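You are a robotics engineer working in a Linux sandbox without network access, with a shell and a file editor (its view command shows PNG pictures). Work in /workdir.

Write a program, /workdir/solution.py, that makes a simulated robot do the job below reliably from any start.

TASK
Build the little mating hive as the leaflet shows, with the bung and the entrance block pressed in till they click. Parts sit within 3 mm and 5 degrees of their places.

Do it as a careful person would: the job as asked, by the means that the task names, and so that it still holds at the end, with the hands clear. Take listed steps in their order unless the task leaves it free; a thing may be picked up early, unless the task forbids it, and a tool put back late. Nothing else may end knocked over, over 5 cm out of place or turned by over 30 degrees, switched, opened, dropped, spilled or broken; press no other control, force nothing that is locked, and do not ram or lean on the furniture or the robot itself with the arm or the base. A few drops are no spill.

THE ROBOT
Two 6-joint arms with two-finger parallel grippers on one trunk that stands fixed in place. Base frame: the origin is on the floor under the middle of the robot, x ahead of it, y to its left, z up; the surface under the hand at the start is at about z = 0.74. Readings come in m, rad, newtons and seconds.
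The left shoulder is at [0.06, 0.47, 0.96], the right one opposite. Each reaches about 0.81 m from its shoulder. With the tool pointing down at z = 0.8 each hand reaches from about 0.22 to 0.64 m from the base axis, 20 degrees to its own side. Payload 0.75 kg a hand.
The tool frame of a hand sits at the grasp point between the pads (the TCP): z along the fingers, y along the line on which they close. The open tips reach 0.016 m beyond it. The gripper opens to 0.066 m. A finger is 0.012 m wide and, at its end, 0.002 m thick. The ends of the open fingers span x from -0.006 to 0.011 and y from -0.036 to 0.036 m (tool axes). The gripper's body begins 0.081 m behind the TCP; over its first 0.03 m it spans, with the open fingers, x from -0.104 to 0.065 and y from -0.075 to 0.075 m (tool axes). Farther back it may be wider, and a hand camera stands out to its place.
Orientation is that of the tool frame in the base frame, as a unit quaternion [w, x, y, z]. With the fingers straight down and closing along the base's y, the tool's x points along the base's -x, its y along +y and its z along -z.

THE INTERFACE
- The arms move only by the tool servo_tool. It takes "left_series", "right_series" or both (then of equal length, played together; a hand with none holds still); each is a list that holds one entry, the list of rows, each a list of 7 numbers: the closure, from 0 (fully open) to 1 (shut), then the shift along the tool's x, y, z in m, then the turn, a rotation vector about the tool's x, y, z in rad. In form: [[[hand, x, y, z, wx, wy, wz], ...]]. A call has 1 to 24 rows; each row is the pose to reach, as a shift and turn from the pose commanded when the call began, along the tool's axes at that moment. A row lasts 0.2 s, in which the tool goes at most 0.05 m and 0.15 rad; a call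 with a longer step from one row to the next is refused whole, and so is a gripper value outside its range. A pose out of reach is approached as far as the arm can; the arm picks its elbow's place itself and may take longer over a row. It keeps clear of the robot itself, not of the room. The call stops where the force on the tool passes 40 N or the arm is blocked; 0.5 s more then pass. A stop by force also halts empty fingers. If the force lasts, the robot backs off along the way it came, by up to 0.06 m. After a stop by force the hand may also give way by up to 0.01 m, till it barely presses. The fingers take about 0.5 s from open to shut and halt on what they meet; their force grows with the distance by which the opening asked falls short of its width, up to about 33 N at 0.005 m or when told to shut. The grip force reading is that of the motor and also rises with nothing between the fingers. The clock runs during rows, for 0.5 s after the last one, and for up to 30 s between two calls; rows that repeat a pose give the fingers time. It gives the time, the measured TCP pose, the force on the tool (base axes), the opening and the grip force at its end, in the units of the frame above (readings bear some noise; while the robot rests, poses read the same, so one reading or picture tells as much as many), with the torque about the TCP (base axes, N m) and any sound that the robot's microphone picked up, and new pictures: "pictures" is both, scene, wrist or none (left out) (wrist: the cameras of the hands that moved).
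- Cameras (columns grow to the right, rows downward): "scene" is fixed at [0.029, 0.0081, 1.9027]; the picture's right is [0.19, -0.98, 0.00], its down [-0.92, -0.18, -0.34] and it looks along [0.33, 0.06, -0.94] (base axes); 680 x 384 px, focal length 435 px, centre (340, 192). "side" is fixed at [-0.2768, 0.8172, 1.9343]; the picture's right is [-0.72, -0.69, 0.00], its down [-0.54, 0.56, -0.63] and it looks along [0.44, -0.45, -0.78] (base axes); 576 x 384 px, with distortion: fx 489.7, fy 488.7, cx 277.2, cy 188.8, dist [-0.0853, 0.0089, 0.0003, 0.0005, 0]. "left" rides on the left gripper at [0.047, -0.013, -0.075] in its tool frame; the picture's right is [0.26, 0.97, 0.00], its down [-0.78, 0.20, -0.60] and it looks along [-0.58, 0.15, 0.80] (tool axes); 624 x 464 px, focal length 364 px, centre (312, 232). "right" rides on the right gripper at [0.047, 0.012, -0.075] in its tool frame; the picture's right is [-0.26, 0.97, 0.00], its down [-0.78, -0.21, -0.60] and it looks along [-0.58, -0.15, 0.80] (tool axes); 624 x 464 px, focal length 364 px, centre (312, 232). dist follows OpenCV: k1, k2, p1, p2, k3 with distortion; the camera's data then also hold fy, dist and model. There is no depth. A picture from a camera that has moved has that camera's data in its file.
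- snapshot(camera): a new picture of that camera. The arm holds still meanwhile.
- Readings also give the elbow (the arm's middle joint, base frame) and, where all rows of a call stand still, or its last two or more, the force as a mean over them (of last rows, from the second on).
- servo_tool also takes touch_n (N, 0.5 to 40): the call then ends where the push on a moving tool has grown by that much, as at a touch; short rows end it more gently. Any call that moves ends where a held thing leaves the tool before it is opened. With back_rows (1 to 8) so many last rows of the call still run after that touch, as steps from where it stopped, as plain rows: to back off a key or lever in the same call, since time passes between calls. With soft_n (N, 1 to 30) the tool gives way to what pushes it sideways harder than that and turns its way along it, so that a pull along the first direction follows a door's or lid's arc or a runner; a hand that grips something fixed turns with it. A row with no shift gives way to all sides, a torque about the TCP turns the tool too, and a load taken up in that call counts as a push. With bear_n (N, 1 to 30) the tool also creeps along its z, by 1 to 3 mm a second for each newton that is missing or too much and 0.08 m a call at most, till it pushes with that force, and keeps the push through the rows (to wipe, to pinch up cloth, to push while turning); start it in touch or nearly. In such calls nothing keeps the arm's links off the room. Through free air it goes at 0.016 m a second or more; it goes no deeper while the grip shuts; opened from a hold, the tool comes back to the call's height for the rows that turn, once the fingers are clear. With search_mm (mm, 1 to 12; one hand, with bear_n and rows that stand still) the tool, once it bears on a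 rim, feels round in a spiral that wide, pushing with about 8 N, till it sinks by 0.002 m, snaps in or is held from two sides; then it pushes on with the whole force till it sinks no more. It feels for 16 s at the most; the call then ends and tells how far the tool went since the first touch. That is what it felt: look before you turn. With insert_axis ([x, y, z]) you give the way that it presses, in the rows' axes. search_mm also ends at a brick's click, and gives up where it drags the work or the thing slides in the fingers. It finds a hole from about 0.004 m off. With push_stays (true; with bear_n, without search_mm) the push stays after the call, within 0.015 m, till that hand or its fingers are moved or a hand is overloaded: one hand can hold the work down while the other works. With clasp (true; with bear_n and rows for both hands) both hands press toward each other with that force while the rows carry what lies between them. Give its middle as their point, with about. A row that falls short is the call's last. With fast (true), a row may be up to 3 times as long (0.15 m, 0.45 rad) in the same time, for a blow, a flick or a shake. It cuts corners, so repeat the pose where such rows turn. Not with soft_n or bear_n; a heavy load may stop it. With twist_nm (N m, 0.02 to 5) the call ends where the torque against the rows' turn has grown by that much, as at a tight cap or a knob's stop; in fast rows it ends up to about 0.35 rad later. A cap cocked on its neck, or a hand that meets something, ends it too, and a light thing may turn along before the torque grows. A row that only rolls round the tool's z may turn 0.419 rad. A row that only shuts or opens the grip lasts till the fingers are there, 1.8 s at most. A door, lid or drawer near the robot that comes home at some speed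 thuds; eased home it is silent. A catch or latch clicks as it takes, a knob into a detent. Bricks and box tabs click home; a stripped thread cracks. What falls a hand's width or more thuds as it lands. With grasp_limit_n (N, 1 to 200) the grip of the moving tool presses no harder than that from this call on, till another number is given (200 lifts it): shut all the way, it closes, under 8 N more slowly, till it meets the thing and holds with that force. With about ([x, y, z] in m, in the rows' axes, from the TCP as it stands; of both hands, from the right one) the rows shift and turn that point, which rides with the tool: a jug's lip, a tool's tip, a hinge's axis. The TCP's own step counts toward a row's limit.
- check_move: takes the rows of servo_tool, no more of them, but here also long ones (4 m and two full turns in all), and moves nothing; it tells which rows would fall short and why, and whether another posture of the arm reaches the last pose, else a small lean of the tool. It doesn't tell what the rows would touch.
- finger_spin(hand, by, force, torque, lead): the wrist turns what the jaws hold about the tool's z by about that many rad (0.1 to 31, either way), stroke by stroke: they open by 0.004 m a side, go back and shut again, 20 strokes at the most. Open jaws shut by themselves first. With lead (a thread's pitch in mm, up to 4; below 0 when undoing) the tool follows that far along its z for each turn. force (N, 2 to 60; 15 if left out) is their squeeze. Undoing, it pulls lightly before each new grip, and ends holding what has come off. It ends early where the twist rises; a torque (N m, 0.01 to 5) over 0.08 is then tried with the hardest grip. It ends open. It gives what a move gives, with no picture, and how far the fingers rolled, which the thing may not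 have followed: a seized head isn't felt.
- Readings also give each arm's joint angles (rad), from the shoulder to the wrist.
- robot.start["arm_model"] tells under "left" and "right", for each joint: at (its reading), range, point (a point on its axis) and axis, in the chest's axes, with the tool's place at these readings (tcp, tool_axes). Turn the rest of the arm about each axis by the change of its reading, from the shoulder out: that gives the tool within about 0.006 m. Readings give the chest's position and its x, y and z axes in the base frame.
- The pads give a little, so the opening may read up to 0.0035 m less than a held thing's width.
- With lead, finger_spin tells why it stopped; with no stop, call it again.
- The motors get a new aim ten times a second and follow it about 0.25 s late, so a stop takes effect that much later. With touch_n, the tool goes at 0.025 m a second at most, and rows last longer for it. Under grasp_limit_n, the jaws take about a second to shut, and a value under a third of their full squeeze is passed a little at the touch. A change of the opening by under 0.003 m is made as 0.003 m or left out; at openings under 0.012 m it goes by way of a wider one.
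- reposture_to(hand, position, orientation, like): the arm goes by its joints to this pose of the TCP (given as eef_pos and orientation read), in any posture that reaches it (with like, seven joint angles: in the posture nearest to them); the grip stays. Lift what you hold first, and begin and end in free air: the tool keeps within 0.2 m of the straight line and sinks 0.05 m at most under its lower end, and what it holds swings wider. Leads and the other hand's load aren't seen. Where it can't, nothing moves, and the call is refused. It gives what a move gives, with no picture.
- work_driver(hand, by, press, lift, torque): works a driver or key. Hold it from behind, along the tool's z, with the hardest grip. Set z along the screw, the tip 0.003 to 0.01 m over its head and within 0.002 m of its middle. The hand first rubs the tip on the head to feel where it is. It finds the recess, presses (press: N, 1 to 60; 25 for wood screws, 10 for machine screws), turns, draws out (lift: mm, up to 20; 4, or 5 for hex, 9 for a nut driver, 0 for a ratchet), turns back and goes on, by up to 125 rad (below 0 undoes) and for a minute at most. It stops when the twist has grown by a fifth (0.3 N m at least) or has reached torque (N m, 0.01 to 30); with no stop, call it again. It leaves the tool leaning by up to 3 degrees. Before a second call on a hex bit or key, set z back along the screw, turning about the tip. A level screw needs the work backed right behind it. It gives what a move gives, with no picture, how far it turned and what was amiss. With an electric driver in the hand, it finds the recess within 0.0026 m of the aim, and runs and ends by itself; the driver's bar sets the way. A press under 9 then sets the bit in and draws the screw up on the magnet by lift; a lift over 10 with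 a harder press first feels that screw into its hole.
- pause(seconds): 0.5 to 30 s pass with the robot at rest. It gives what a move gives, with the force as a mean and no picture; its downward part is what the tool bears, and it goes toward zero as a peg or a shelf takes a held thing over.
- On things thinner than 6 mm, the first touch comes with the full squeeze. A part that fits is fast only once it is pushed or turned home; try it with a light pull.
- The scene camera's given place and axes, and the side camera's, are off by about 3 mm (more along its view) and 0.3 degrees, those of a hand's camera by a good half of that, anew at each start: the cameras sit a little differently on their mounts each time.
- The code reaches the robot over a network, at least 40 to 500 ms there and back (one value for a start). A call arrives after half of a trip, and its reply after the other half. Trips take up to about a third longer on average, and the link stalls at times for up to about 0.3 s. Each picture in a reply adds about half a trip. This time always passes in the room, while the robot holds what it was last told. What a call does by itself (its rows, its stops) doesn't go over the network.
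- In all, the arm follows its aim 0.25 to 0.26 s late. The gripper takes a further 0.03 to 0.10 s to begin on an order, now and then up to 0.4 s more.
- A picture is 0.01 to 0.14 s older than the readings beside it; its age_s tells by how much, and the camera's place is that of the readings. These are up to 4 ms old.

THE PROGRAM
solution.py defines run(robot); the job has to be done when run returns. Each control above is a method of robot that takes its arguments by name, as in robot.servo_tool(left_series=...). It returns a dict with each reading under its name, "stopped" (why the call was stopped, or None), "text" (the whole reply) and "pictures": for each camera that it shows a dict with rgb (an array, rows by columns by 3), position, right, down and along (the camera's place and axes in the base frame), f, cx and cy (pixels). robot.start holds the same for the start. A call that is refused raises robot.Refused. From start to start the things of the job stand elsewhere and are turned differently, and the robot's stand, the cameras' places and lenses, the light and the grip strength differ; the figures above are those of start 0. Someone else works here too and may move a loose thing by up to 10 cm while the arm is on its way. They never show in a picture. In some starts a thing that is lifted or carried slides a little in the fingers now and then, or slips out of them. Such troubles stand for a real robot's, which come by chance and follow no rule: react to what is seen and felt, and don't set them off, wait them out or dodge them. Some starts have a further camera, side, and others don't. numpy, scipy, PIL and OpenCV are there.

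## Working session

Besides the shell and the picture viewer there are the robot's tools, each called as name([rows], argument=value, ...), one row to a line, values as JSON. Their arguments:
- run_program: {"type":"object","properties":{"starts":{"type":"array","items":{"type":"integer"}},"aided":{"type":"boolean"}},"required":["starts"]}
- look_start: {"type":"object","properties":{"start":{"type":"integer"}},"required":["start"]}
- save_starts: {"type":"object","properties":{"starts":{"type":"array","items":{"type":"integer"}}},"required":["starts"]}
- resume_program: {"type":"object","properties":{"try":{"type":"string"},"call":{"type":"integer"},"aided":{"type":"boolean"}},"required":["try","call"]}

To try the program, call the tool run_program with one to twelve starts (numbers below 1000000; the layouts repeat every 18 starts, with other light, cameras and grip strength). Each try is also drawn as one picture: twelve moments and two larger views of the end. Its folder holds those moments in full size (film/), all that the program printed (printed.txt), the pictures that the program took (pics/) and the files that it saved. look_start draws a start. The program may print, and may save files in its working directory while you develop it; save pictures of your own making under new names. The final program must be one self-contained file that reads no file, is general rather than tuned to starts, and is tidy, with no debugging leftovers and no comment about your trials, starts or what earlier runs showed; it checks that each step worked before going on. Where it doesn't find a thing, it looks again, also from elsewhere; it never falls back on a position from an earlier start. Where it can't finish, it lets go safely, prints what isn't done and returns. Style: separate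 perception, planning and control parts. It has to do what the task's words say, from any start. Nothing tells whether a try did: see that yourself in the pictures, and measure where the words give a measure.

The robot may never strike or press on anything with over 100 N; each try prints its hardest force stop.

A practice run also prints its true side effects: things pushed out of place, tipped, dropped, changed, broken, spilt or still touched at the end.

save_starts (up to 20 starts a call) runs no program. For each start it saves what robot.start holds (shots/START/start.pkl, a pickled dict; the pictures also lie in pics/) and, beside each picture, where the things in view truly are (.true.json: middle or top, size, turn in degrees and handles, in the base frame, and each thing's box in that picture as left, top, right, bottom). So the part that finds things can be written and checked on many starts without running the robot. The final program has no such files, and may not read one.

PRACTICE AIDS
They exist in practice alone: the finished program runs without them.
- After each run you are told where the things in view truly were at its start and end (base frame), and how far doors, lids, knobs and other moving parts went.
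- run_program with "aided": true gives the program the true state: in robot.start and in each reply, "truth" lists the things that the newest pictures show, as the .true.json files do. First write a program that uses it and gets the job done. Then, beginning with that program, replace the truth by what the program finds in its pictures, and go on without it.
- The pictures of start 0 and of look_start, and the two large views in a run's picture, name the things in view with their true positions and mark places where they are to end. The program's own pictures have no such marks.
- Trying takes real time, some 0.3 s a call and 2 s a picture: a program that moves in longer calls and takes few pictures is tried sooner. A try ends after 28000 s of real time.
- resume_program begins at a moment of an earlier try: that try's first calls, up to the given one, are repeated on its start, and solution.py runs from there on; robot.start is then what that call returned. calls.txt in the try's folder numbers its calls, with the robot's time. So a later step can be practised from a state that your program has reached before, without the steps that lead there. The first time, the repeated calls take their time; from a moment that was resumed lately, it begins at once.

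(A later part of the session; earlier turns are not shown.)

```bash
cd /workdir; cat dev/src/40_planning.py dev/src/45_plans.py
```

```text
# ============================================================ planning

class Trouble(Exception):
    """A step didn't go as planned; it may be tried again."""


PARKED = np.array([-0.9, -0.6, 2.2, 0.0, 1.5, 0.0])
READY = np.array([0.1, -0.75, 2.1, 0.0, 1.6, 0.0])
ROBOT_BOXES = np.array([[(-0.5, 0.194), (-0.7, 0.7), (0.795, 0.835)],
                        [(-0.2, 0.07), (-0.07, 0.07), (0.0, 2.0)]])


def box_distance(points, boxes):
    """The distance from each point to the nearest box, below zero inside one."""
    beyond = np.abs(points[..., None, :] - boxes.mean(2)) - np.diff(boxes)[..., 0] / 2
    outside = np.sqrt((np.maximum(beyond, 0) ** 2).sum(-1))
    return (outside + np.minimum(beyond.max(-1), 0)).min(-1)


def arm_boxes(hand, q, opening):
    """An arm as obstacles: each is the way from the base into a frame, and boxes in that frame."""
    frames = hand.kin.frames(q)
    link = np.array([[(-0.045, 0.045), (-0.05, 0.05), (-0.03, 0.33)]])
    return [(inverse(frames[1]), link + [[(0, 0.05), (0, 0), (0, 0)]]),
            (inverse(frames[3]), link), (inverse(frames[6]), gripper_boxes(opening))]


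class Room:
    """What one arm has to keep clear of."""

    FAR = 0.05

    def __init__(self, world, hand, skip=(), opening=None, held=None, other_arm=True):
        self.kin = hand.kin
        riders = world.riders(hand)
        if held is None:
            held = [(thing, world.relative(thing, hand)) for thing in riders]
        self.points = np.concatenate([skin(gripper_boxes(hand.opening if opening is None else opening))]
                                     + [apply(at, thing.shape.skin) for thing, at in held])
        self.obstacles = [(np.eye(4), ROBOT_BOXES)] + [(np.eye(4), box[None]) for box in world.keep_out]
        for thing in world.known():
            if thing not in riders and thing not in skip:
                self.add(thing, world.pose(thing))
        if other_arm:
            other = world.other(hand)
            self.add_arm(other, world.joints(other), other.opening)

    def add(self, thing, at):
        self.obstacles.append((inverse(at), thing.shape.bulk))

    def add_arm(self, hand, q, opening):
        self.obstacles += arm_boxes(hand, q, opening)

    def clearance(self, q):
        """The gap to the nearest obstacle for each posture, FAR at the most."""
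        frames = self.kin.frames(np.atleast_2d(q))
        forearm = apply(frames[3], [(0, 0, z) for z in np.linspace(0, 0.3, 7)])
        points = np.concatenate([apply(frames[6], self.points), forearm], 1)
        girth = np.r_[np.zeros(len(self.points)), np.full(7, 0.05)]
        gaps = np.minimum(points[..., 2] - TABLE - girth, self.FAR)
        cloud = np.array(list(itertools.product(*zip(points.min((0, 1)), points.max((0, 1))))))
        for back, boxes in self.obstacles:
            low, high, corners = boxes[..., 0].min(0), boxes[..., 1].max(0), apply(back, cloud)
            if (corners.min(0) > high + 2 * self.FAR).any() or (corners.max(0) < low - 2 * self.FAR).any():
                continue
            local = apply(back, points)
            reach = (self.FAR + girth)[:, None]
            i, j = np.nonzero(((local > low - reach) & (local < high + reach)).all(-1))
            gaps[i, j] = np.minimum(gaps[i, j], box_distance(local[i, j], boxes) - girth[j])
        return gaps.min(1)

    def tool_clearance(self, tools):
        """The gap for each tool pose; none at all where the arm doesn't reach."""
        q = self.kin.inverse(tools)
        gaps, reached = np.full(q.shape[:-1], -1.0), ~np.isnan(q[..., 0])
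        if reached.any():
            gaps[reached] = self.clearance(q[reached])
        return gaps

    def route(self, start, goal, random):
        """A clear way between two postures, as a list of postures."""
        ends = self.clearance([start, goal])
        raised = [np.clip(q + np.array([0, -1, 0.4, 0, 0.6, 0]) * back, self.kin.LOW, self.kin.HIGH)
                  for q in (start, goal) for back in (0.2, 0.45, 0.8)]
        lifted = [self.kin.inverse(shift(z=z) @ self.kin.forward(q))
                  for q in (start, goal) for z in (0.04, 0.1)]
        nodes = [start, goal] + raised + [q for q in lifted if not np.isnan(q[0])]
        for margin in (0.03, 0.02, 0.012):
            way = self._search(np.array(nodes), ends, margin)
            if way:
                return way
            share = random.uniform(-0.1, 1.1, (12, 6))
            nodes += list(np.clip(raised[1] + share * (raised[4] - raised[1]) + random.normal(0, 0.25, (12, 6)),
                                  self.kin.LOW + 0.2, self.kin.HIGH - 0.05))
        raise Trouble('no clear way for the arm')

    def _search(self, nodes, ends, margin):
        """A* over straight joint moves. Close to its ends a way may be as tight as they are."""
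        nodes = nodes[np.r_[True, True, self.clearance(nodes[2:]) > min(margin, ends.min())]]
        lengths = np.linalg.norm((nodes[:, None] - nodes) * JOINT_REACH, axis=2) + 0.03
        queue, done = [(0.0, 0.0, [0])], set()
        while queue:
            _, cost, way = heapq.heappop(queue)
            last = way[-1]
            if last in done:
                continue
            if len(way) > 1:
                q = np.linspace(nodes[way[-2]], nodes[last], int(lengths[way[-2], last] / 0.02) + 3)
                away = np.linalg.norm((q[:, None] - nodes[:2]) * JOINT_REACH, axis=2)
                needed = np.minimum(margin, (ends - 0.003 + 0.15 * away).min(1))
                if any((self.clearance(q[k::3]) < needed[k::3]).any() for k in range(3)):
                    continue
            if last == 1:
                return list(nodes[way[1:]])
            done.add(last)
            for k in set(range(len(nodes))) - done:
                total = cost + lengths[last, k]
                heapq.heappush(queue, (total + lengths[k, 1], total, way + [k]))
        return None


JOINT_REACH = np.array([0.5, 0.5, 0.4, 0.25, 0.25, 0.12])


def strain(q):
    """How awkward a posture is: a stretched elbow, a straight wrist, a joint near its end."""
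    cost = (6 * np.maximum(1.25 - q[..., 2], 0) ** 2 + 40 * np.maximum(0.8 - q[..., 2], 0) ** 2
            + 30 * np.maximum(0.45 - q[..., 4], 0) ** 2 + 30 * np.maximum(q[..., 4] - 1.9, 0) ** 2
            + 30 * np.maximum(q[..., 2] - 2.7, 0) ** 2 + 30 * np.maximum(np.abs(q[..., 5]) - 2.6, 0) ** 2
            + np.maximum(np.abs(q[..., 3]) - 1.3, 0) ** 2)
    return np.where(np.isnan(cost), np.inf, cost)


# Where the fingers grip and where they end, in the tool frame.
PAD, TIP = mm(3, 0, 12), mm(3, 0, 16)


def tightness(gap, least, ample):
    """The cost of a narrow gap."""
    return np.where(gap < least, np.inf, np.maximum(ample - gap, 0) / (ample - least))


class Grips:
    """The ways to hold a kind of part: tool poses in its frame, and what each one costs.

    pads: (x, y, z, cost) of the point between the fingertips, in millimetres.
    headings: turns of the closing line from the part's y; leans: turns about that line.
    """

    def __init__(self, kind, width, pads, headings, leans, best_lean=0):
        self.width, self.tools, self.costs = width / 1000, [], []
        self.opening = self.width + (0.03 if kind == 'floor' else 0.014)
        body = skin(gripper_boxes(self.opening)[np.r_[3:6, 9:17]])
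        for (*pad, cost), heading, lean, flip in itertools.product(pads, headings, leans, (0, np.pi)):
            tool = (mm(*pad) @ turn(2, np.radians(heading)) @ turn(1, np.radians(lean))
                    @ turn(2, flip) @ DOWN @ inverse(PAD))
            if box_distance(apply(tool, body), SHAPES[kind].bulk).min() > 0.003:
                self.tools.append(tool)
                self.costs.append(cost + 0.25 * ((lean - best_lean) / 30) ** 2)
        self.tools, self.costs = np.array(self.tools), np.array(self.costs)

    def nearest(self, tool):
        """The number of the grip that is most like a tool pose."""
        return np.linalg.norm(((self.tools - tool) @ PAD)[:, :3] * [0.03, 0.03, 0.03, 1], axis=(1, 2)).argmin()

    def pair_costs(self):
        """What it costs to have two grips at once, by the gap between the hands."""
        boxes, pads = gripper_boxes(self.opening), self.tools @ PAD
        points, gaps = skin(boxes[np.r_[1:6, 12:17]], 0.03), np.zeros((len(pads), len(pads)))
        for tool, pad, row in zip(self.tools, pads, gaps):
            apart = (np.linalg.norm((pads - pad)[:, :3, 3], axis=1) > 0.02) & (pads[:, :3, 2] @ pad[:3, 2] < 0.7)
            apart &= ((pads - pad)[:, :3, 3] * (pads - pad)[:, :3, 2]).sum(1) < 0
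            row[apart] = box_distance(apply(inverse(tool) @ self.tools[apart], points), boxes).min(1, initial=1)
        return tightness(np.minimum(gaps, gaps.T), 0.007, 0.016)


BAR_PADS = [(0, y, -9 if abs(y) > 30 else -7, abs(y) / 30) for y in (-43, -22, -12, 0, 12, 22, 43)]
GRIPS = {kind: Grips(kind, *rest) for kind, *rest in [
    ('floor', 26, [(107 * i, 60 * j, 122, 0) for i, j in CORNERS], (0, 90), range(-40, 41, 10)),
    ('back wall', 17, [(4, -4, 77, 0)], (0,), range(-30, 31, 10)),
    ('front wall', 17, [(4, 4, 77, 0)], (0,), range(-30, 31, 10)),
    ('end wall', 9, [(0, 0, 80, 0)], (0,), range(-24, 25, 8)),
    ('block', 48, [(0, -9, 9, 0)], (90,), range(-40, 41, 8)),
    ('feeder', 6, [(0, 0, 84, 0)], (0,), range(-16, 17, 8)),
    ('excluder', 12, BAR_PADS, (90,), range(-55, 56, 11)),
    ('frame', 16, BAR_PADS, (90,), range(-55, 56, 11)),
    ('crown', 17, [(0, 0, 15, 0)], (0,), range(-30, 31, 10)),
    ('bung', 31.5, [(0, 0, 13.5, 0)], range(0, 180, 30), range(-20, 21, 10)),
    ('roof', 22, [(x, 0, 37, abs(x) / 25) for x in range(-45, 46, 15)], (0,), range(-40, 41, 10)),
]}

# The heights over its place at which a part can catch on a rim, and how many of its turns look alike.
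GATES = {'back wall': [0.124], 'front wall': [0.124], 'end wall': [0.124], 'block': [0.0], 'feeder': [0.1, 0.0],
         'excluder': [0.099, 0.016], 'frame': [0.092, 0.016], 'crown': [0.024], 'bung': [0.0073], 'roof': [0.018]}
ALIKE = {'end wall': 2, 'feeder': 2, 'excluder': 2, 'frame': 2, 'roof': 2, 'bung': 12}


def list_braces():
    """Tool poses, in the floor's frame, that set the shut fingertips against the back wall."""
    height, heading, lean, roll = (a.ravel() for a in np.meshgrid(
        [50, 65, 80], np.radians(range(-40, 41, 10)), np.radians(range(40, 81, 10)), np.arange(4) * np.pi / 2))
    tools = mm(0, 65.3, height) @ turn(2, heading) @ turn(0, -lean) @ turn(2, roll) @ DOWN @ inverse(TIP)
    points = apply(tools, skin(gripper_boxes(0)[np.r_[2:6, 8:17]], 0.012))
    hive = np.r_[SHAPES['floor'].bulk, [[(-0.1, 0.1), (-0.0643, 0.0643), (0, 0.116)]]]
    gaps = np.array([min(box_distance(some, hive).min(), some[:, 2].min() - 0.01) for some in points])
    costs = 0.3 * tightness(gaps, 0.0, 0.004) + (height - 50) / 100
    return tools[np.isfinite(costs)], costs[np.isfinite(costs)]


BRACES, BRACE_COSTS = list_braces()


def places_of(thing):
    """The poses on the floor in which a part is in its place."""
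    count = ALIKE.get(thing.kind, 1)
    return PLACES[thing.name] @ turn(2, 2 * np.pi * np.arange(count) / count)


def misfit(thing, at):
    """How far a pose on the floor is from a part's place, as a share of what is accepted."""
    middle = shift(*thing.shape.bounds.mean(1))
    offsets = [to_vector(inverse(place @ middle) @ at @ middle) for place in places_of(thing)]
    return min(max(np.linalg.norm(off[:3]) / 0.0026, np.linalg.norm(off[3:]) / 0.07) for off in offsets)


def effort(kin, tools, rise=0.0):
    """The worse of the strains at a tool pose and some way above it."""
    cost = strain(kin.inverse(tools))
    return np.maximum(cost, strain(kin.inverse(shift(z=rise) @ tools))) if rise else cost


@functools.cache
def crowding_costs(name):
    """What each grip on a part costs at its place, among the parts that go in before it."""
    step = list(PLACES).index(name)
    grips = GRIPS[LEAFLET[step][1]]
    gaps = []
    for _, kind, place in [(None, 'floor', np.eye(4))] + LEAFLET[:step]:
        loose = kind == 'feeder'
        boxes = gripper_boxes(grips.width + (0.008 if loose else 0.002))
        points = np.r_[skin(boxes, 0.015), skin(boxes[np.r_[0:3, 6:9]], 0.004)]
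        points = apply(inverse(place) @ PLACES[name] @ grips.tools, points)
        gaps.append(box_distance(points, SHAPES[kind].bulk).min(1) - 0.003 * loose)
    return grips.costs + 0.5 * tightness(np.min(gaps, axis=0), 0.0005, 0.004)


def fitting_costs(kin, thing, floors):
    """For each pose of the floor and each grip, what it costs to fit a part."""
    tools = places_of(thing)[:, None] @ GRIPS[thing.kind].tools
    cost = effort(kin, floors[..., None, None, :, :] @ tools, GATES[thing.kind][0] + 0.02)
    return cost.min(-2) + crowding_costs(thing.name)


def picking_costs(world, hand, thing, station=None):
    """For each grip, what it costs to lift a part from where it is, and the tool's pose in its frame.

    Where the arm falls short, the tool may be tipped; the part then swings into line as it is lifted.
    """
    grips, at = GRIPS[thing.kind], world.pose(thing)
    tilts = np.radians([0, -6, 6, -12, 12, -17, 17, -22, 22])
    depth = thing.shape.bounds[2, 1] - (grips.tools[0] @ PAD)[2, 3]
    tools = (shift(z=grips.width / 2 * np.abs(np.sin(tilts))) @ grips.tools[:, None] @ PAD
             @ turn(0, tilts) @ shift(y=-depth / 2 * np.sin(tilts)) @ inverse(PAD))
    cost = effort(hand.kin, at @ tools, 0.03) + (tilts / np.radians(12)) ** 2 + 0.4 * (tilts != 0)
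    tools = tools[np.arange(len(tools)), cost.argmin(1)]
    gaps = hand_room(world, hand, thing, station).tool_clearance(at @ tools)
    return cost.min(1) + 0.3 * tightness(gaps, 0.0005, 0.005), tools


def hand_room(world, hand, thing, station=None):
    """The room for an open hand that takes a thing or lets it go, with the hive at its station if given."""
    skip = [thing] + [world['floor']] * (station is not None)
    room = Room(world, hand, skip, GRIPS[thing.kind].opening, held=[], other_arm=False)
    if station is not None:
        room.obstacles.append((inverse(station), SHAPES['floor'].bounds[None]))
    return room


def cheapest(costs, limit=60):
    """The indices of the lowest finite costs, in their order."""
    order = np.argsort(costs, axis=None)[:limit]
    return [np.unravel_index(k, costs.shape) for k in order if np.isfinite(costs.flat[k])]


def meeting_costs(world, thing, offers):
    """What passing a part on costs for each of the right hand's grips, of the left's, and each pose."""
    left, right = (world.hands[name] for name in HANDS)
    grips = GRIPS[thing.kind]
    x, y, yaw = np.meshgrid([0.3, 0.36, 0.42], [-0.12, -0.04, 0.04], np.radians(np.arange(0, 360, 15)))
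    poses = (shift(x, y, 0.92 - thing.shape.bounds[2, 0]) @ turn(2, yaw)).reshape(-1, 4, 4)
    taking = (effort(left.kin, poses @ grips.tools[:, None], 0.04)
              + fitting_costs(left.kin, thing, world.pose(world['floor']))[:, None])
    giving = effort(right.kin, poses @ grips.tools[offers, None], 0.04)
    return giving[:, None] + grips.pair_costs[offers, :, None] + taking, poses


def footprint(boxes, step=0.024):
    """Points spread over the ground that some boxes cover."""
    flat = np.array(boxes)
    flat[:, 2] = 0
    return np.unique(skin(flat, step), axis=0)


class GapMap:
    """The distance over the table to the nearest of some boxes, given as (pose, boxes)."""

    CELL, ORIGIN, SIZE = 0.004, np.array([0.0, -0.6]), (250, 370)

    def __init__(self, obstacles):
        free = np.ones(self.SIZE, 'u1')
        for at, boxes in obstacles:
            for xs, ys, _ in boxes:
                corners = apply(at, np.c_[xs[[0, 0, 1, 1]], ys[[0, 1, 1, 0]], np.zeros(4)])
                cv2.fillConvexPoly(free, self.cells(corners)[:, ::-1].copy(), 0)
        self.gaps = self.CELL * (cv2.distanceTransform(free, cv2.DIST_L2, 5)
                                 - cv2.distanceTransform(1 - free, cv2.DIST_L2, 5))

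    def cells(self, points):
        return np.round((points[..., :2] - self.ORIGIN) / self.CELL).astype('i4')

    def gap(self, poses, points):
        """The least distance of some points, for each pose of their frame."""
        cells = np.clip(self.cells(apply(poses, points)), 0, np.subtract(self.SIZE, 1))
        return self.gaps[cells[..., 0], cells[..., 1]].min(-1)


class Floorplan:
    """The floor's cheapest way over the table to a station where the left arm can fit every part."""

    XS, YS = np.arange(0.32, 0.68, 0.02), np.arange(-0.06, 0.38, 0.02)
    YAWS = np.radians(np.arange(-180, 180, 15))
    MOVABLE = {'crown': 0.9, 'feeder': 0.3, 'block': 0.3, 'bung': 0.3}
    BASE = SHAPES['floor'].bulk[:2]
    PORCH = np.array([[(-0.07, 0.07), (-0.205, 0.17), (0, 0)]])

    def __init__(self, world):
        self.world = world
        self.poses = on_table(*np.meshgrid(self.XS, self.YS, self.YAWS, indexing='ij'))
        away = np.linalg.norm(self.poses[..., :2, 3] - world.hands['left'].kin.shoulder[:2], axis=-1)
        near = (away > 0.39) & (away < 0.55)
        self.work = np.full(near.shape, np.inf)
        self.work[near] = np.concatenate([self.work_cost(some) for some in np.array_split(self.poses[near], 24)])

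    def movable(self):
        return [self.world[name] for name in self.MOVABLE if self.world[name] in self.world.lying()]

    def work_cost(self, floors):
        world = self.world
        names = ('back wall', 'left wall', 'right wall', 'front wall', 'block', 'feeder')
        cost = sum(fitting_costs(world.hands['left'].kin, world[name], floors).min(-1) for name in names)
        bracing = effort(world.hands['right'].kin, floors[..., None, :, :] @ BRACES) + BRACE_COSTS
        return np.minimum(cost + bracing.min(-1), 50)

    def crowding(self, floors):
        """What passing through a pose costs, and what staying there does."""
        world = self.world
        base, porch = footprint(self.BASE, 0.03), footprint(self.PORCH, 0.036)
        fixed = [(world.pose(thing), thing.shape.bulk) for thing in world.lying()
                 if thing.name not in ('floor', *self.MOVABLE)]
        fixed = GapMap(fixed + [(np.eye(4), np.array([ROBOT_BOXES[0]] + world.keep_out))])
        gap = fixed.gap(floors, base)
        outside = np.maximum(world.front_edge + 0.005 - apply(floors, base)[..., 0].min(-1), 0)
        passing = 0.15 * (np.maximum(0.027 - gap, 0) / 0.015) ** 3 + (outside / 0.04) ** 2
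        gap = np.minimum(gap, fixed.gap(floors, porch) + 0.005)
        staying = 0.3 * (np.maximum(0.032 - gap, 0) / 0.015) ** 3 + (outside / 0.025) ** 2
        for thing in self.movable():
            in_way = GapMap([(world.pose(thing), thing.shape.bulk)]).gap(floors, base) < 0.018
            passing = passing + self.MOVABLE[thing.name] / 6 * in_way
            staying = staying + self.MOVABLE[thing.name] * in_way
        return passing, staying

    def plan(self):
        """The poses from here to the station, and how much going there gains over staying."""
        here = self.world.pose(self.world['floor'])
        passing, staying = self.crowding(self.poses)
        value = self.work + staying
        moves = [m for m in itertools.product((-1, 0, 1), repeat=3) if any(m)]
        choice = np.full(value.shape, -1)
        for _ in range(30):
            ahead = np.pad(np.pad(value + passing, [(1, 1), (1, 1), (0, 0)], constant_values=np.inf),
                           [(0, 0), (0, 0), (1, 1)], 'wrap')
            for number, move in enumerate(moves):
                cost = np.roll(ahead, np.negative(move), (0, 1, 2))[1:-1, 1:-1, 1:-1]
                cost = cost + 0.03 * np.linalg.norm(np.multiply(move, [1, 1, 2]))
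                choice[cost < value] = number
                value = np.minimum(value, cost)
        cell = np.array([np.abs(self.XS - here[0, 3]).argmin(), np.abs(self.YS - here[1, 3]).argmin(),
                         np.abs(wrap(self.YAWS - yaw_of(here))).argmin()])
        way = []
        while choice[tuple(cell)] >= 0:
            cell = (cell + moves[choice[tuple(cell)]]) % value.shape
            way.append(self.poses[tuple(cell)])
        way = np.array(way or [self.poses[tuple(cell)]])
        return way, float(self.work_cost(here) + self.crowding(here)[1] - value[tuple(cell)])

    @classmethod
    def swept(cls, way, thing):
        """The ground that a thing has to leave to the floor, and to the hand that fits the block."""
        tall = thing.shape.bounds[2, 1] > 0.05
        return GapMap([(at, cls.BASE) for at in way] + [(way[-1], cls.PORCH)] * int(tall))


def plan_stroke(world, way):
    """The grip on a post that draws the floor farthest along its way, and the poses it goes through."""
    floor, hand, grips = world['floor'], world.hands['left'], GRIPS['floor']
    here = world.pose(floor)
    turned = np.abs(np.cumsum(wrap(np.diff(yaw_of(np.r_[here[None], way])))))
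    poses = np.r_[here[None], way[:max(np.searchsorted(np.maximum.accumulate(turned), 1.15), 1)]]
    tools = poses @ grips.tools[:, None]
    cost = np.maximum.accumulate(effort(hand.kin, tools, 0.04), axis=1)[:, 1:]
    pull = (poses[1:, :2, 3] - here[:2, 3]) @ (tools[:, 0, :2, 3] - here[:2, 3]).T
    cost = cost + grips.costs[:, None] - 0.5 * np.arange(len(poses) - 1) - 30 * pull.T
    room = hand_room(world, hand, floor)
    for k, last in cheapest(cost):
        if room.tool_clearance(tools[k, :last + 2]).min() > 0.012:
            return grips.tools[k], poses[1:last + 2]
    raise Trouble('no post of the floor can be reached')


def free_places(world, thing, alike=1):
    """The poses on the table where there is room for a part, and what setting it there costs."""
    x, y, yaw = np.meshgrid(np.arange(0.22, 0.62, 0.02), np.arange(-0.3, 0.72, 0.02),
                            np.radians(np.arange(0, 360 / alike, 30)))
    poses = on_table(x, y, yaw).reshape(-1, 4, 4) @ shift(z=-thing.shape.bounds[2, 0])
    points = footprint(thing.shape.bulk, 0.04)
    gap = GapMap([(world.pose(other), other.shape.bulk)
                  for other in world.lying() if other is not thing]).gap(poses, points)
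    cost = 0.4 * tightness(gap, 0.018, 0.05) + np.linalg.norm(poses[:, :2, 3] - world.pose(thing)[:2, 3], axis=1)
    xs, ys, _ = apply(poses, points).T
    keep = np.isfinite(cost) & (xs.min(0) > world.front_edge + 0.015) & (ys.max(0) < world.left_edge - 0.02)
    return poses[keep], cost[keep]


def plan_setting_down(world, thing):
    """The nearest free place on the table for a part that is in a hand."""
    hand, (poses, cost) = thing.parent, free_places(world, thing)
    tools, room = poses @ world.relative(hand, thing), Room(world, hand)
    for k, in cheapest(cost + effort(hand.kin, tools, 0.035), 300):
        if room.tool_clearance(shift(z=0.02) @ tools[k]) > 0.012:
            return poses[k]
    raise Trouble(f'no free place for the {thing.name}')


def plan_parking(world, thing, way):
    """Plans to set a part down off the floor's way, where the left hand can take it as it needs to.

    If the left hand can't reach the part now, the right sets it where it can.
    Returns the hand, the grip's number, the tool's pose in the part's frame, and the part's new pose.
    """
    grips, left = GRIPS[thing.kind], world.hands['left']
    hand, (picking, tools) = left, picking_costs(world, left, thing)
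    if picking.min() > 3:
        other = picking_costs(world, world.other(left), thing)
        if other[0].min() < picking.min():
            hand, (picking, tools) = world.other(left), other
    poses, cost = free_places(world, thing, ALIKE.get(thing.kind, 1))
    unfit = np.inf if hand is left else 4
    gap = Floorplan.swept(way, thing).gap(poses, footprint(thing.shape.bulk, 0.04))
    cost += np.minimum(0.5 * tightness(gap, 0.025, 0.05), unfit)
    poses, cost = poses[np.isfinite(cost)], cost[np.isfinite(cost)]
    fitting = fitting_costs(left.kin, thing, way[-1])
    later = effort(left.kin, poses[:, None] @ grips.tools, 0.03)
    downs = effort(hand.kin, poses[:, None] @ grips.tools, 0.03) + grips.costs + picking
    spare = unfit + 3 * later.min(1)
    later += fitting - fitting.min()
    now, then = hand_room(world, hand, thing), hand_room(world, left, thing, way[-1])
    order = np.argsort(cost + downs.min(1) + np.minimum(later.min(1), spare))
    for some in np.array_split(order, len(order) // 150 + 1):
        down, up = downs[some].argmin(1), later[some].argmin(1)
        raised = shift(z=0.015) @ poses[some]
        total = later[some, up] + tightness(then.tool_clearance(raised @ grips.tools[up]), 0.01, 0.016)
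        total = np.minimum(np.where(total < 2, total, np.inf), spare[some]) + cost[some] + downs[some, down]
        total += tightness(now.tool_clearance(raised @ grips.tools[down]), 0.01, 0.016)
        for k, in cheapest(total, 1):
            return hand, down[k], tools[down[k]], poses[some[k]]
    raise Trouble(f'no free place for the {thing.name}')


def is_in_way(world, thing, way, margin):
    return Floorplan.swept(way, thing).gap(world.pose(thing), footprint(thing.shape.bulk)) < margin


def is_awkward(world, thing, station):
    """Whether a part is where the left hand can't well take it as its place asks."""
    left = world.hands['left']
    fitting = fitting_costs(left.kin, thing, station)
    picking = picking_costs(world, left, thing, station if thing.parent is None else None)[0]
    return not (picking + fitting).min() < fitting.min() + 3


def plan_view(hand, room, target, distance, height, beside=None, avoid=()):
    """A posture from which a hand's camera has a point in view.

    distance and height (the angle over the table) are those wished for; `beside` is a
    posture to keep near, `avoid` are postures that have been tried.
    """
    far, rise, around, roll = (a.ravel() for a in np.meshgrid(
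        distance * np.array([1, 1.25, 1.55]), np.radians([28, 38, 50, 62, 76]),
        np.radians(np.arange(0, 360, 15)), np.radians(np.arange(0, 360, 30))))
    cameras = (shift(*target) @ turn(2, around) @ turn(1, np.pi / 2 - rise) @ shift(z=far)
               @ turn(0, np.pi) @ turn(2, roll) @ turn(0, -0.12))
    q = hand.kin.inverse(cameras @ inverse(hand.camera))
    cost = strain(q) + 2 * (far / distance - 1) + 2 * (rise - height) ** 2 + 0.1 * q[:, 3] ** 2
    if beside is not None:
        cost += 1.5 * np.linalg.norm((q - beside) * JOINT_REACH, axis=1)
    for tried in avoid:
        cost += 3 * (np.linalg.norm(cameras[:, :3, 3] - (hand.kin.forward(tried) @ hand.camera)[:3, 3],
                                    axis=1) < 0.1)
    order = [k for k, in cheapest(np.nan_to_num(cost, nan=np.inf, posinf=np.inf), 400)]
    for some in np.array_split(order, 20):
        clear = some[room.clearance(q[some]) > 0.032] if len(some) else []
        if len(clear):
            return q[clear[0]]
    raise Trouble(f'the {hand.name} camera finds no place to look from')
```

```bash
cd /workdir; cat dev/src/50_control.py dev/src/60_lookout.py
```

```text
# ============================================================ control

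class Stopped(Trouble):
    """The robot ended a move early."""


class Arm:
    """Drives one arm along joint paths and makes up for the play in its joints.

    A joint comes to rest short of its aim by `bias + play * direction`; both
    are learnt from the readings after each free move.
    """

    PLAY = np.array([0.002, 0.02, 0.009, 0.004, 0.004, 0.004])
    STIFFNESS = np.array([155, 260, 230, 80, 80, 20])

    def __init__(self, rig, hand):
        self.rig, self.world, self.hand, self.kin = rig, rig.world, hand, hand.kin
        self.closure = 0.0
        self.aim = self.kin.inverse(pose(DOWN[:3, :3], self.kin.forward(hand.q)[:3, 3]))
        if not np.abs(self.aim - hand.q).max() < 0.1:
            self.aim = hand.q.copy()
        self.side = np.zeros(6)
        self.lag = np.c_[np.zeros(6), self.PLAY]
        self.lag_doubt = np.array([np.diag([0.008, 0.25 * play]) ** 2 for play in self.PLAY])

    @property
    def q(self):
        return self.world.joints(self.hand)

    @property
    def pose(self):
        return self.world.pose(self.hand)

    def solve(self, poses):
        q = self.kin.inverse(poses)
        if np.isnan(q).any():
            raise Trouble(f'out of the {self.hand.name} arm\'s reach')
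        return q

    def aims(self, postures, step):
        """The joint aims, one for each row, that take the arm through true postures."""
        corners = np.vstack([self.q, postures])
        tools = self.kin.forward(corners)
        moves = [difference(b, a) for a, b in zip(tools[:-1], tools[1:])]
        rows = np.maximum([max(np.linalg.norm(m[:3]) / step, np.linalg.norm(m[3:]) / 0.12) for m in moves],
                          np.abs(np.diff(corners, axis=0) * [0.5, 0.5, 0.4, 0.4, 0.25, 0.2]).max(1) / step)
        marks = np.r_[0, np.cumsum(rows)]
        times = np.linspace(0, marks[-1], int(marks[-1]) + 2)
        path = np.stack([np.interp(times, marks, joint) for joint in corners.T], 1)
        aims, turned = [], path[0]
        for q in path[1:]:
            moving = np.abs(q - turned) > 0.0006
            self.side = np.where(moving, np.sign(q - turned), self.side)
            turned = np.where(moving, q, turned)
            aims.append(q - self.world.correction(self.hand) + self.lag[:, 0] + self.lag[:, 1] * self.side)
        return aims

    def learn(self, before):
        """Updates bias and play from where the joints have come to rest."""
        moved = self.hand.q - before
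        for j, (lag, doubt) in enumerate(zip(self.lag, self.lag_doubt)):
            doubt[0, 0] += 0.0008 ** 2 + 0.006 ** 2 * min(np.abs(moved).max(), 1)
            sense = np.array([1, self.side[j]])
            gain = doubt @ sense / (sense @ doubt @ sense + 0.0015 ** 2)
            lag += gain * (self.aim[j] - self.hand.q[j] - sense @ lag)
            doubt -= np.outer(gain, sense @ doubt)
            lag[1] = np.clip(lag[1], 0.3 * self.PLAY[j], 1.8 * self.PLAY[j])

    def follow(self, postures, step=0.03, free=True, rest=0):
        before = self.hand.q
        aims = self.aims(postures, step)
        self.rig.play({self: aims + aims[-1:] * rest})
        if free:
            self.learn(before)

    def straight(self, goal, step=0.015, free=True):
        self.follow(self.solve(line(self.pose, goal)), step, free)

    def travel(self, goal):
        """Goes to a posture by a clear way."""
        self.follow(Room(self.world, self.hand).route(self.q, goal, self.world.random), rest=2)

    def error(self, goal, point=np.eye(4)):
        """How far a frame that rides with the tool is from where the tool's goal puts it."""
        return difference(goal @ point, self.pose @ point)

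    def settle(self, goal, within=0.001, point=np.eye(4), tries=5):
        """Corrects the pose till the readings agree with the goal."""
        for _ in range(tries):
            error = self.error(goal, point)
            if max(np.linalg.norm(error * [1, 1, 0.5, 0, 0, 0]), 0.08 * np.linalg.norm(error[3:])) < within:
                return
            self.follow(self.solve(goal[None]), 0.01)

    def lift(self, way, least=0.0, step=0.015):
        """Moves straight by a vector, or as far along it as the arm goes with ease."""
        q = self.kin.inverse(line(self.pose, shift(*way) @ self.pose, 0.005))
        count = np.argmin(np.r_[strain(q) < max(strain(self.q), 1) + 1.5, False])
        if count < len(q) * least / np.linalg.norm(way):
            raise Trouble(f'the {self.hand.name} hand cannot draw back')
        if count:
            self.follow(q[:count], step)

    def pushing(self, goal, force, point):
        """The aim that has a point on the tool push with a force while the tool is held at its goal."""
        q = self.solve(goal)
        give = force @ self.kin.jacobian(q, (goal @ point)[:3, 3])[:3] / self.STIFFNESS
        bias, play = self.lag.T
        return q - self.world.correction(self.hand) + bias + give + 0.5 * np.clip(give, -play, play)

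    def prepare(self, opening):
        """Sets the fingers' opening for the next move."""
        self.closure = float(np.clip(1 - opening / FULL_OPENING, 0, 1))

    def grip(self, opening, **options):
        self.prepare(opening)
        self.rig.play({self: [self.aim] * 2}, **options)


class Rig:
    """The robot: sends rows, keeps the world's readings up to date, takes pictures."""

    def __init__(self, robot, world):
        self.robot, self.world, self.heard = robot, world, ''
        self.read(robot.start)
        self.arms = {name: Arm(self, hand) for name, hand in world.hands.items()}
        for name in HANDS:
            self.picture(name, robot.start['pictures'].get(name))

    def read(self, reply):
        """Joint angles are read coarsely, so the finer reading of the TCP refines them."""
        weights = np.repeat([1 / 0.0001, 1 / 0.0006], 3)
        for name, hand in self.world.hands.items():
            q = np.delete(reply[name + '_joint angles'], 2)
            axes = Rotation.from_quat(np.roll(reply[name + '_orientation'], -1)).as_matrix()
            gap = difference(pose(axes, reply[name + '_eef_pos']), hand.kin.forward(q))
            system = np.r_[hand.kin.jacobian(q) * weights[:, None], np.eye(6) / 0.0005]
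            hand.q = q + np.linalg.lstsq(system, np.r_[gap * weights, np.zeros(6)], rcond=None)[0]
            hand.opening = reply[name + '_width']
        self.heard += str(reply.get('heard', ''))

    def play(self, aims, **options):
        """Sends joint aims for one or both arms as rows of tool poses."""
        length = max(map(len, aims.values()))
        joints = np.stack([[arm.aim] + rows + rows[-1:] * (length - len(rows)) for arm, rows in aims.items()], 1)
        path = []
        for a, b in zip(joints[:-1], joints[1:]):
            moves = np.array([difference(arm.kin.forward(v), arm.kin.forward(u)) for arm, u, v in zip(aims, a, b)])
            parts = (np.linalg.norm(moves.reshape(-1, 2, 3), axis=2) / [0.045, 0.13]).max()
            path += list(np.linspace(a, b, int(parts) + 2)[1:])
        for rows in np.array_split(path, len(path) // 23 + 1):
            series = {}
            for k, arm in enumerate(aims):
                steps = inverse(arm.kin.forward(arm.aim)) @ arm.kin.forward(rows[:, k])
                series[arm.hand.name + '_series'] = [[[arm.closure] + to_vector(s).tolist() for s in steps]]
            try:
                reply = self.robot.servo_tool(**series, **options)
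            except self.robot.Refused as refusal:
                raise Trouble(f'the robot has refused a move: {refusal}') from refusal
            self.read(reply)
            for k, arm in enumerate(aims):
                arm.aim = arm.hand.q.copy() if reply['stopped'] else rows[-1, k]
                arm.lag_doubt[:, 0, 0] += 0.01 ** 2 * bool(reply['stopped'])
            if reply['stopped']:
                raise Stopped(reply['stopped'])

    def relax(self, arms):
        """Takes the push off some arms: aims them at where they are."""
        for arm in arms:
            arm.side = np.zeros(6)
        self.play({arm: [arm.hand.q + arm.lag[:, 0]] for arm in arms})

    def picture(self, camera, data=None):
        if data is None:
            data = self.robot.snapshot(camera=camera)['pictures'][camera]
        hand = self.world.hands.get(camera)
        picture = Picture(data, hand)
        if hand:
            if hand.camera is None:
                hand.camera = inverse(hand.kin.forward(hand.q)) @ picture.given
            self.world.age(hand)
        return picture


# ============================================================ the job

# How far a pose may be off: along x, y, z in metres and about them in radians.
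LYING = np.array([0.005, 0.005, 0.0002, 0.001, 0.001, 0.04])
NUDGED = np.array([0.0006, 0.0006, 0, 0, 0, 0.004])
SLOTTED = np.array([0.001, 0.001, 0.0002, 0.008, 0.008, 0.005])
GRIPPED = np.array([0.0012, 0.0004, 0.0015, 0.015, 0.025, 0.015])
SEATED = np.array([0.0007, 0.0007, 0.0004, 0.006, 0.006, 0.008])
ASKEW = np.array([0.003, 0.003, 0.003, 0.05, 0.05, 0.04])


class Lookout:
    """Finds things: over the whole table with the scene camera, and closely with the hands' cameras."""

    ORDER = ('roof', 'rack', 'holder', 'floor', 'crown', 'feeder', 'block', 'bung')
    LIKELY, SURE = 0.3, 0.47

    def __init__(self, rig):
        self.rig, self.world = rig, rig.world

    def park(self):
        for arm in self.rig.arms.values():
            if np.abs(arm.q - PARKED).max() > 0.2:
                arm.travel(PARKED)

    def survey(self, camera='scene'):
        picture = self.rig.picture(camera)
        return Survey(picture, self.world.camera(picture))

    def detect(self, survey, thing, around=None):
        """Searches a picture for a thing that stands on the table, clear of the others."""
        others = GapMap([(self.world.pose(other), other.shape.bounds[None])
                         for other in self.world.lying() if other is not thing])

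        def allowed(points):
            near = around is None or np.linalg.norm(points[..., :2] - around[:2, 3], axis=-1) < 0.14
            return near & (others.gap(np.eye(4), points[..., None, :]) > 0.008)

        return survey.find(Template(self.world, thing), allowed)

    def first_survey(self):
        world, unsure = self.world, []
        world.keep_out = [np.array([(0.2, 1), (-1, 1), (0, 0.9)])]
        self.park()
        survey = self.survey()
        for thing in world.known():
            world.forget(thing)
        for name in self.ORDER:
            thing = world[name]
            for part, (stand, slot) in SLOTS.items():
                if stand == name:
                    world.put(world[part], thing, slot, SLOTTED)
            world.put(thing, None, np.eye(4), LYING)
            score, thing.local = self.detect(survey, thing)
            unsure += [thing] * bool(score < self.SURE)
        points = np.concatenate([apply(world.pose(thing), thing.shape.skin) for thing in world.lying()])
        world.front_edge, world.left_edge = survey.table_edges(points[:, 0].min(), points[:, 1].max())
        x, y = world.pose(world['floor'])[:2, 3]
        world.keep_out = [np.array([(x + 0.175, 1.2), (y - 0.22, y + 0.22), (0, 1.1)])]
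        for thing in unsure:
            if not self.sight(thing):
                self.hunt(thing)

    def in_sight(self, thing, eye):
        """Whether the arms leave most of a thing open to view."""
        points = apply(self.world.pose(thing), thing.shape.skin)
        hidden = np.zeros(len(points), bool)
        for hand in self.world.hands.values():
            room = arm_boxes(hand, self.world.joints(hand), hand.opening)
            room += [(inverse(self.world.pose(held)), held.shape.bulk) for held in self.world.riders(hand)]
            for back, boxes in room:
                start = apply(back, [eye])[0]
                hidden |= crosses_boxes(start, apply(back, points) - start, boxes + [-0.01, 0.01])
        return hidden.mean() < 0.15

    def glance(self):
        """Follows up the things that the scene camera shows to have been moved."""
        world, survey = self.world, self.survey()
        for thing in world.lying():
            if self.in_sight(thing, survey.camera[:3, 3]):
                here = world.pose(thing)
                score, at = self.detect(survey, thing, here)
                swing = abs(np.sin(yaw_of(at) - yaw_of(here))) * thing.shape.bounds[0, 1] * (thing.kind != 'bung')
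                if score > self.SURE and np.linalg.norm((at - here)[:2, 3]) + swing > 0.025:
                    world.put(thing, None, at, LYING)

    def group(self, thing):
        """A thing first, then all that stands together with it."""
        base = self.world.base(thing)
        return [thing] + [other for other in [base] + self.world.riders(base) if other is not thing]

    def confirm(self, thing, pictures):
        """Whether the pictures show a thing that stands about where it is thought to."""
        world, group, base = self.world, self.group(thing), self.world.base(thing)
        if world.fit(group, pictures):
            return True
        if base is not thing:
            return self.confirm(base, pictures) and bool(
                world.fit(group, pictures)
                or world.search(group, pictures, base, [world.relative(thing, base)], ASKEW))
        if world.search(group, pictures, None, self.either_way(thing, world.pose(thing)), 1.5 * LYING):
            return True
        score, at = self.detect(Survey(pictures[0], world.camera(pictures[0])), thing, world.pose(thing))
        return score > self.LIKELY and bool(world.search(group, pictures, None, self.either_way(thing, at), LYING))

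    @staticmethod
    def either_way(thing, at):
        """A pose, and the same turned round if the thing then looks much the same from afar."""
        middle = shift(*thing.shape.bounds.mean(1))
        turns = [0, np.pi] if thing.kind in ('block', 'crown') else [0]
        return at @ middle @ turn(2, np.array(turns)) @ inverse(middle)

    def view(self, arm, target, distance=0.22, height=1.0, room=None, avoid=()):
        """Takes a hand to where its camera sees a point."""
        room = room or Room(self.world, arm.hand)
        if not self.world.riders(arm.hand):
            arm.prepare(FULL_OPENING)
        arm.travel(plan_view(arm.hand, room, target, distance, height, arm.q, avoid))

    def clear_for(self, arm):
        """Gets the other arm out of the way of one that is to work on the table."""
        other = self.rig.arms[self.world.other(arm.hand).name]
        if other.pose[1, 3] * other.kin.sign > -0.2:
            other.travel(READY)

    def sight(self, thing, arm=None):
        """Looks at a thing with a hand's camera, from several places if need be. Tells whether it is there."""
        world, tried = self.world, []
        if arm is None:
            free = [arm for arm in self.rig.arms.values() if not world.riders(arm.hand)]
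            arm = min(free, key=lambda arm: np.linalg.norm(arm.kin.shoulder - world.pose(thing)[:3, 3]))
            self.clear_for(arm)
        for _ in range(3):
            target = apply(world.pose(thing), thing.shape.bounds.mean(1)[None])[0]
            self.view(arm, target, 0.2 + 0.3 * np.ptp(thing.shape.bounds[0]), avoid=tried)
            pictures = [self.rig.picture(arm.hand.name)]
            if self.confirm(thing, pictures):
                guesses = self.either_way(thing, world.pose(thing))
                if thing.parent is None and len(guesses) > 1:
                    world.search([thing], pictures, None, guesses, 0.3 * LYING)
                return True
            tried.append(arm.q)
        return False

    def locate(self, thing, arm=None):
        """Makes sure of a thing's place; if it has gone from there, searches for it."""
        if not self.sight(thing, arm):
            base = self.world.base(thing)
            if base is thing or not self.sight(base, arm):
                self.hunt(base)
            else:
                self.world.forget(thing)
            raise Trouble(f'the {thing.name} was not where it had been')

    def hunt(self, thing):
        """Searches the whole table for a thing: with the scene camera, then with the hands' cameras."""
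        world, last = self.world, self.world.pose(thing)
        self.park()
        spots = sorted(([0.42, y, TABLE] for y in (-0.3, -0.05, 0.2, 0.48)), key=lambda p: abs(p[1] - last[1, 3]))
        for spot in [None] + spots:
            camera = 'scene'
            if spot:
                camera = 'left' if spot[1] > 0 else 'right'
                self.clear_for(self.rig.arms[camera])
                self.view(self.rig.arms[camera], spot, 0.36, 1.3)
            survey = self.survey(camera)
            for around in (last, None):
                score, at = self.detect(survey, thing, around)
                if score > self.LIKELY:
                    world.put(thing, None, at, LYING)
                    if self.sight(thing):
                        return
        world.put(thing, None, last, LYING)
        raise Trouble(f'the {thing.name} cannot be found')

    def find_fallen(self, thing):
        """Looks for a part that has got away: in the stand or hive that it was over, then on the table."""
        world, last = self.world, thing.last_seen
        seats = [('floor', PLACES[thing.name])] + [SLOTS[name] for name in SLOTS if name == thing.name]
        for name, seat in seats:
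            over = inverse(world.pose(world[name])) @ last
            if np.linalg.norm((over - seat)[:2, 3]) < 0.04:
                world.put(thing, world[name], shift(*over[:2, 3], seat[2, 3]) @ turn(2, yaw_of(over)), ASKEW)
                if self.sight(thing):
                    return
        world.put(thing, None, on_table(*last[:2, 3], yaw_of(last)) @ shift(z=-thing.shape.bounds[2, 0]), LYING)
        try:
            self.hunt(thing)
        except Trouble:
            world.forget(thing)
            thing.last_seen = last
            raise
```

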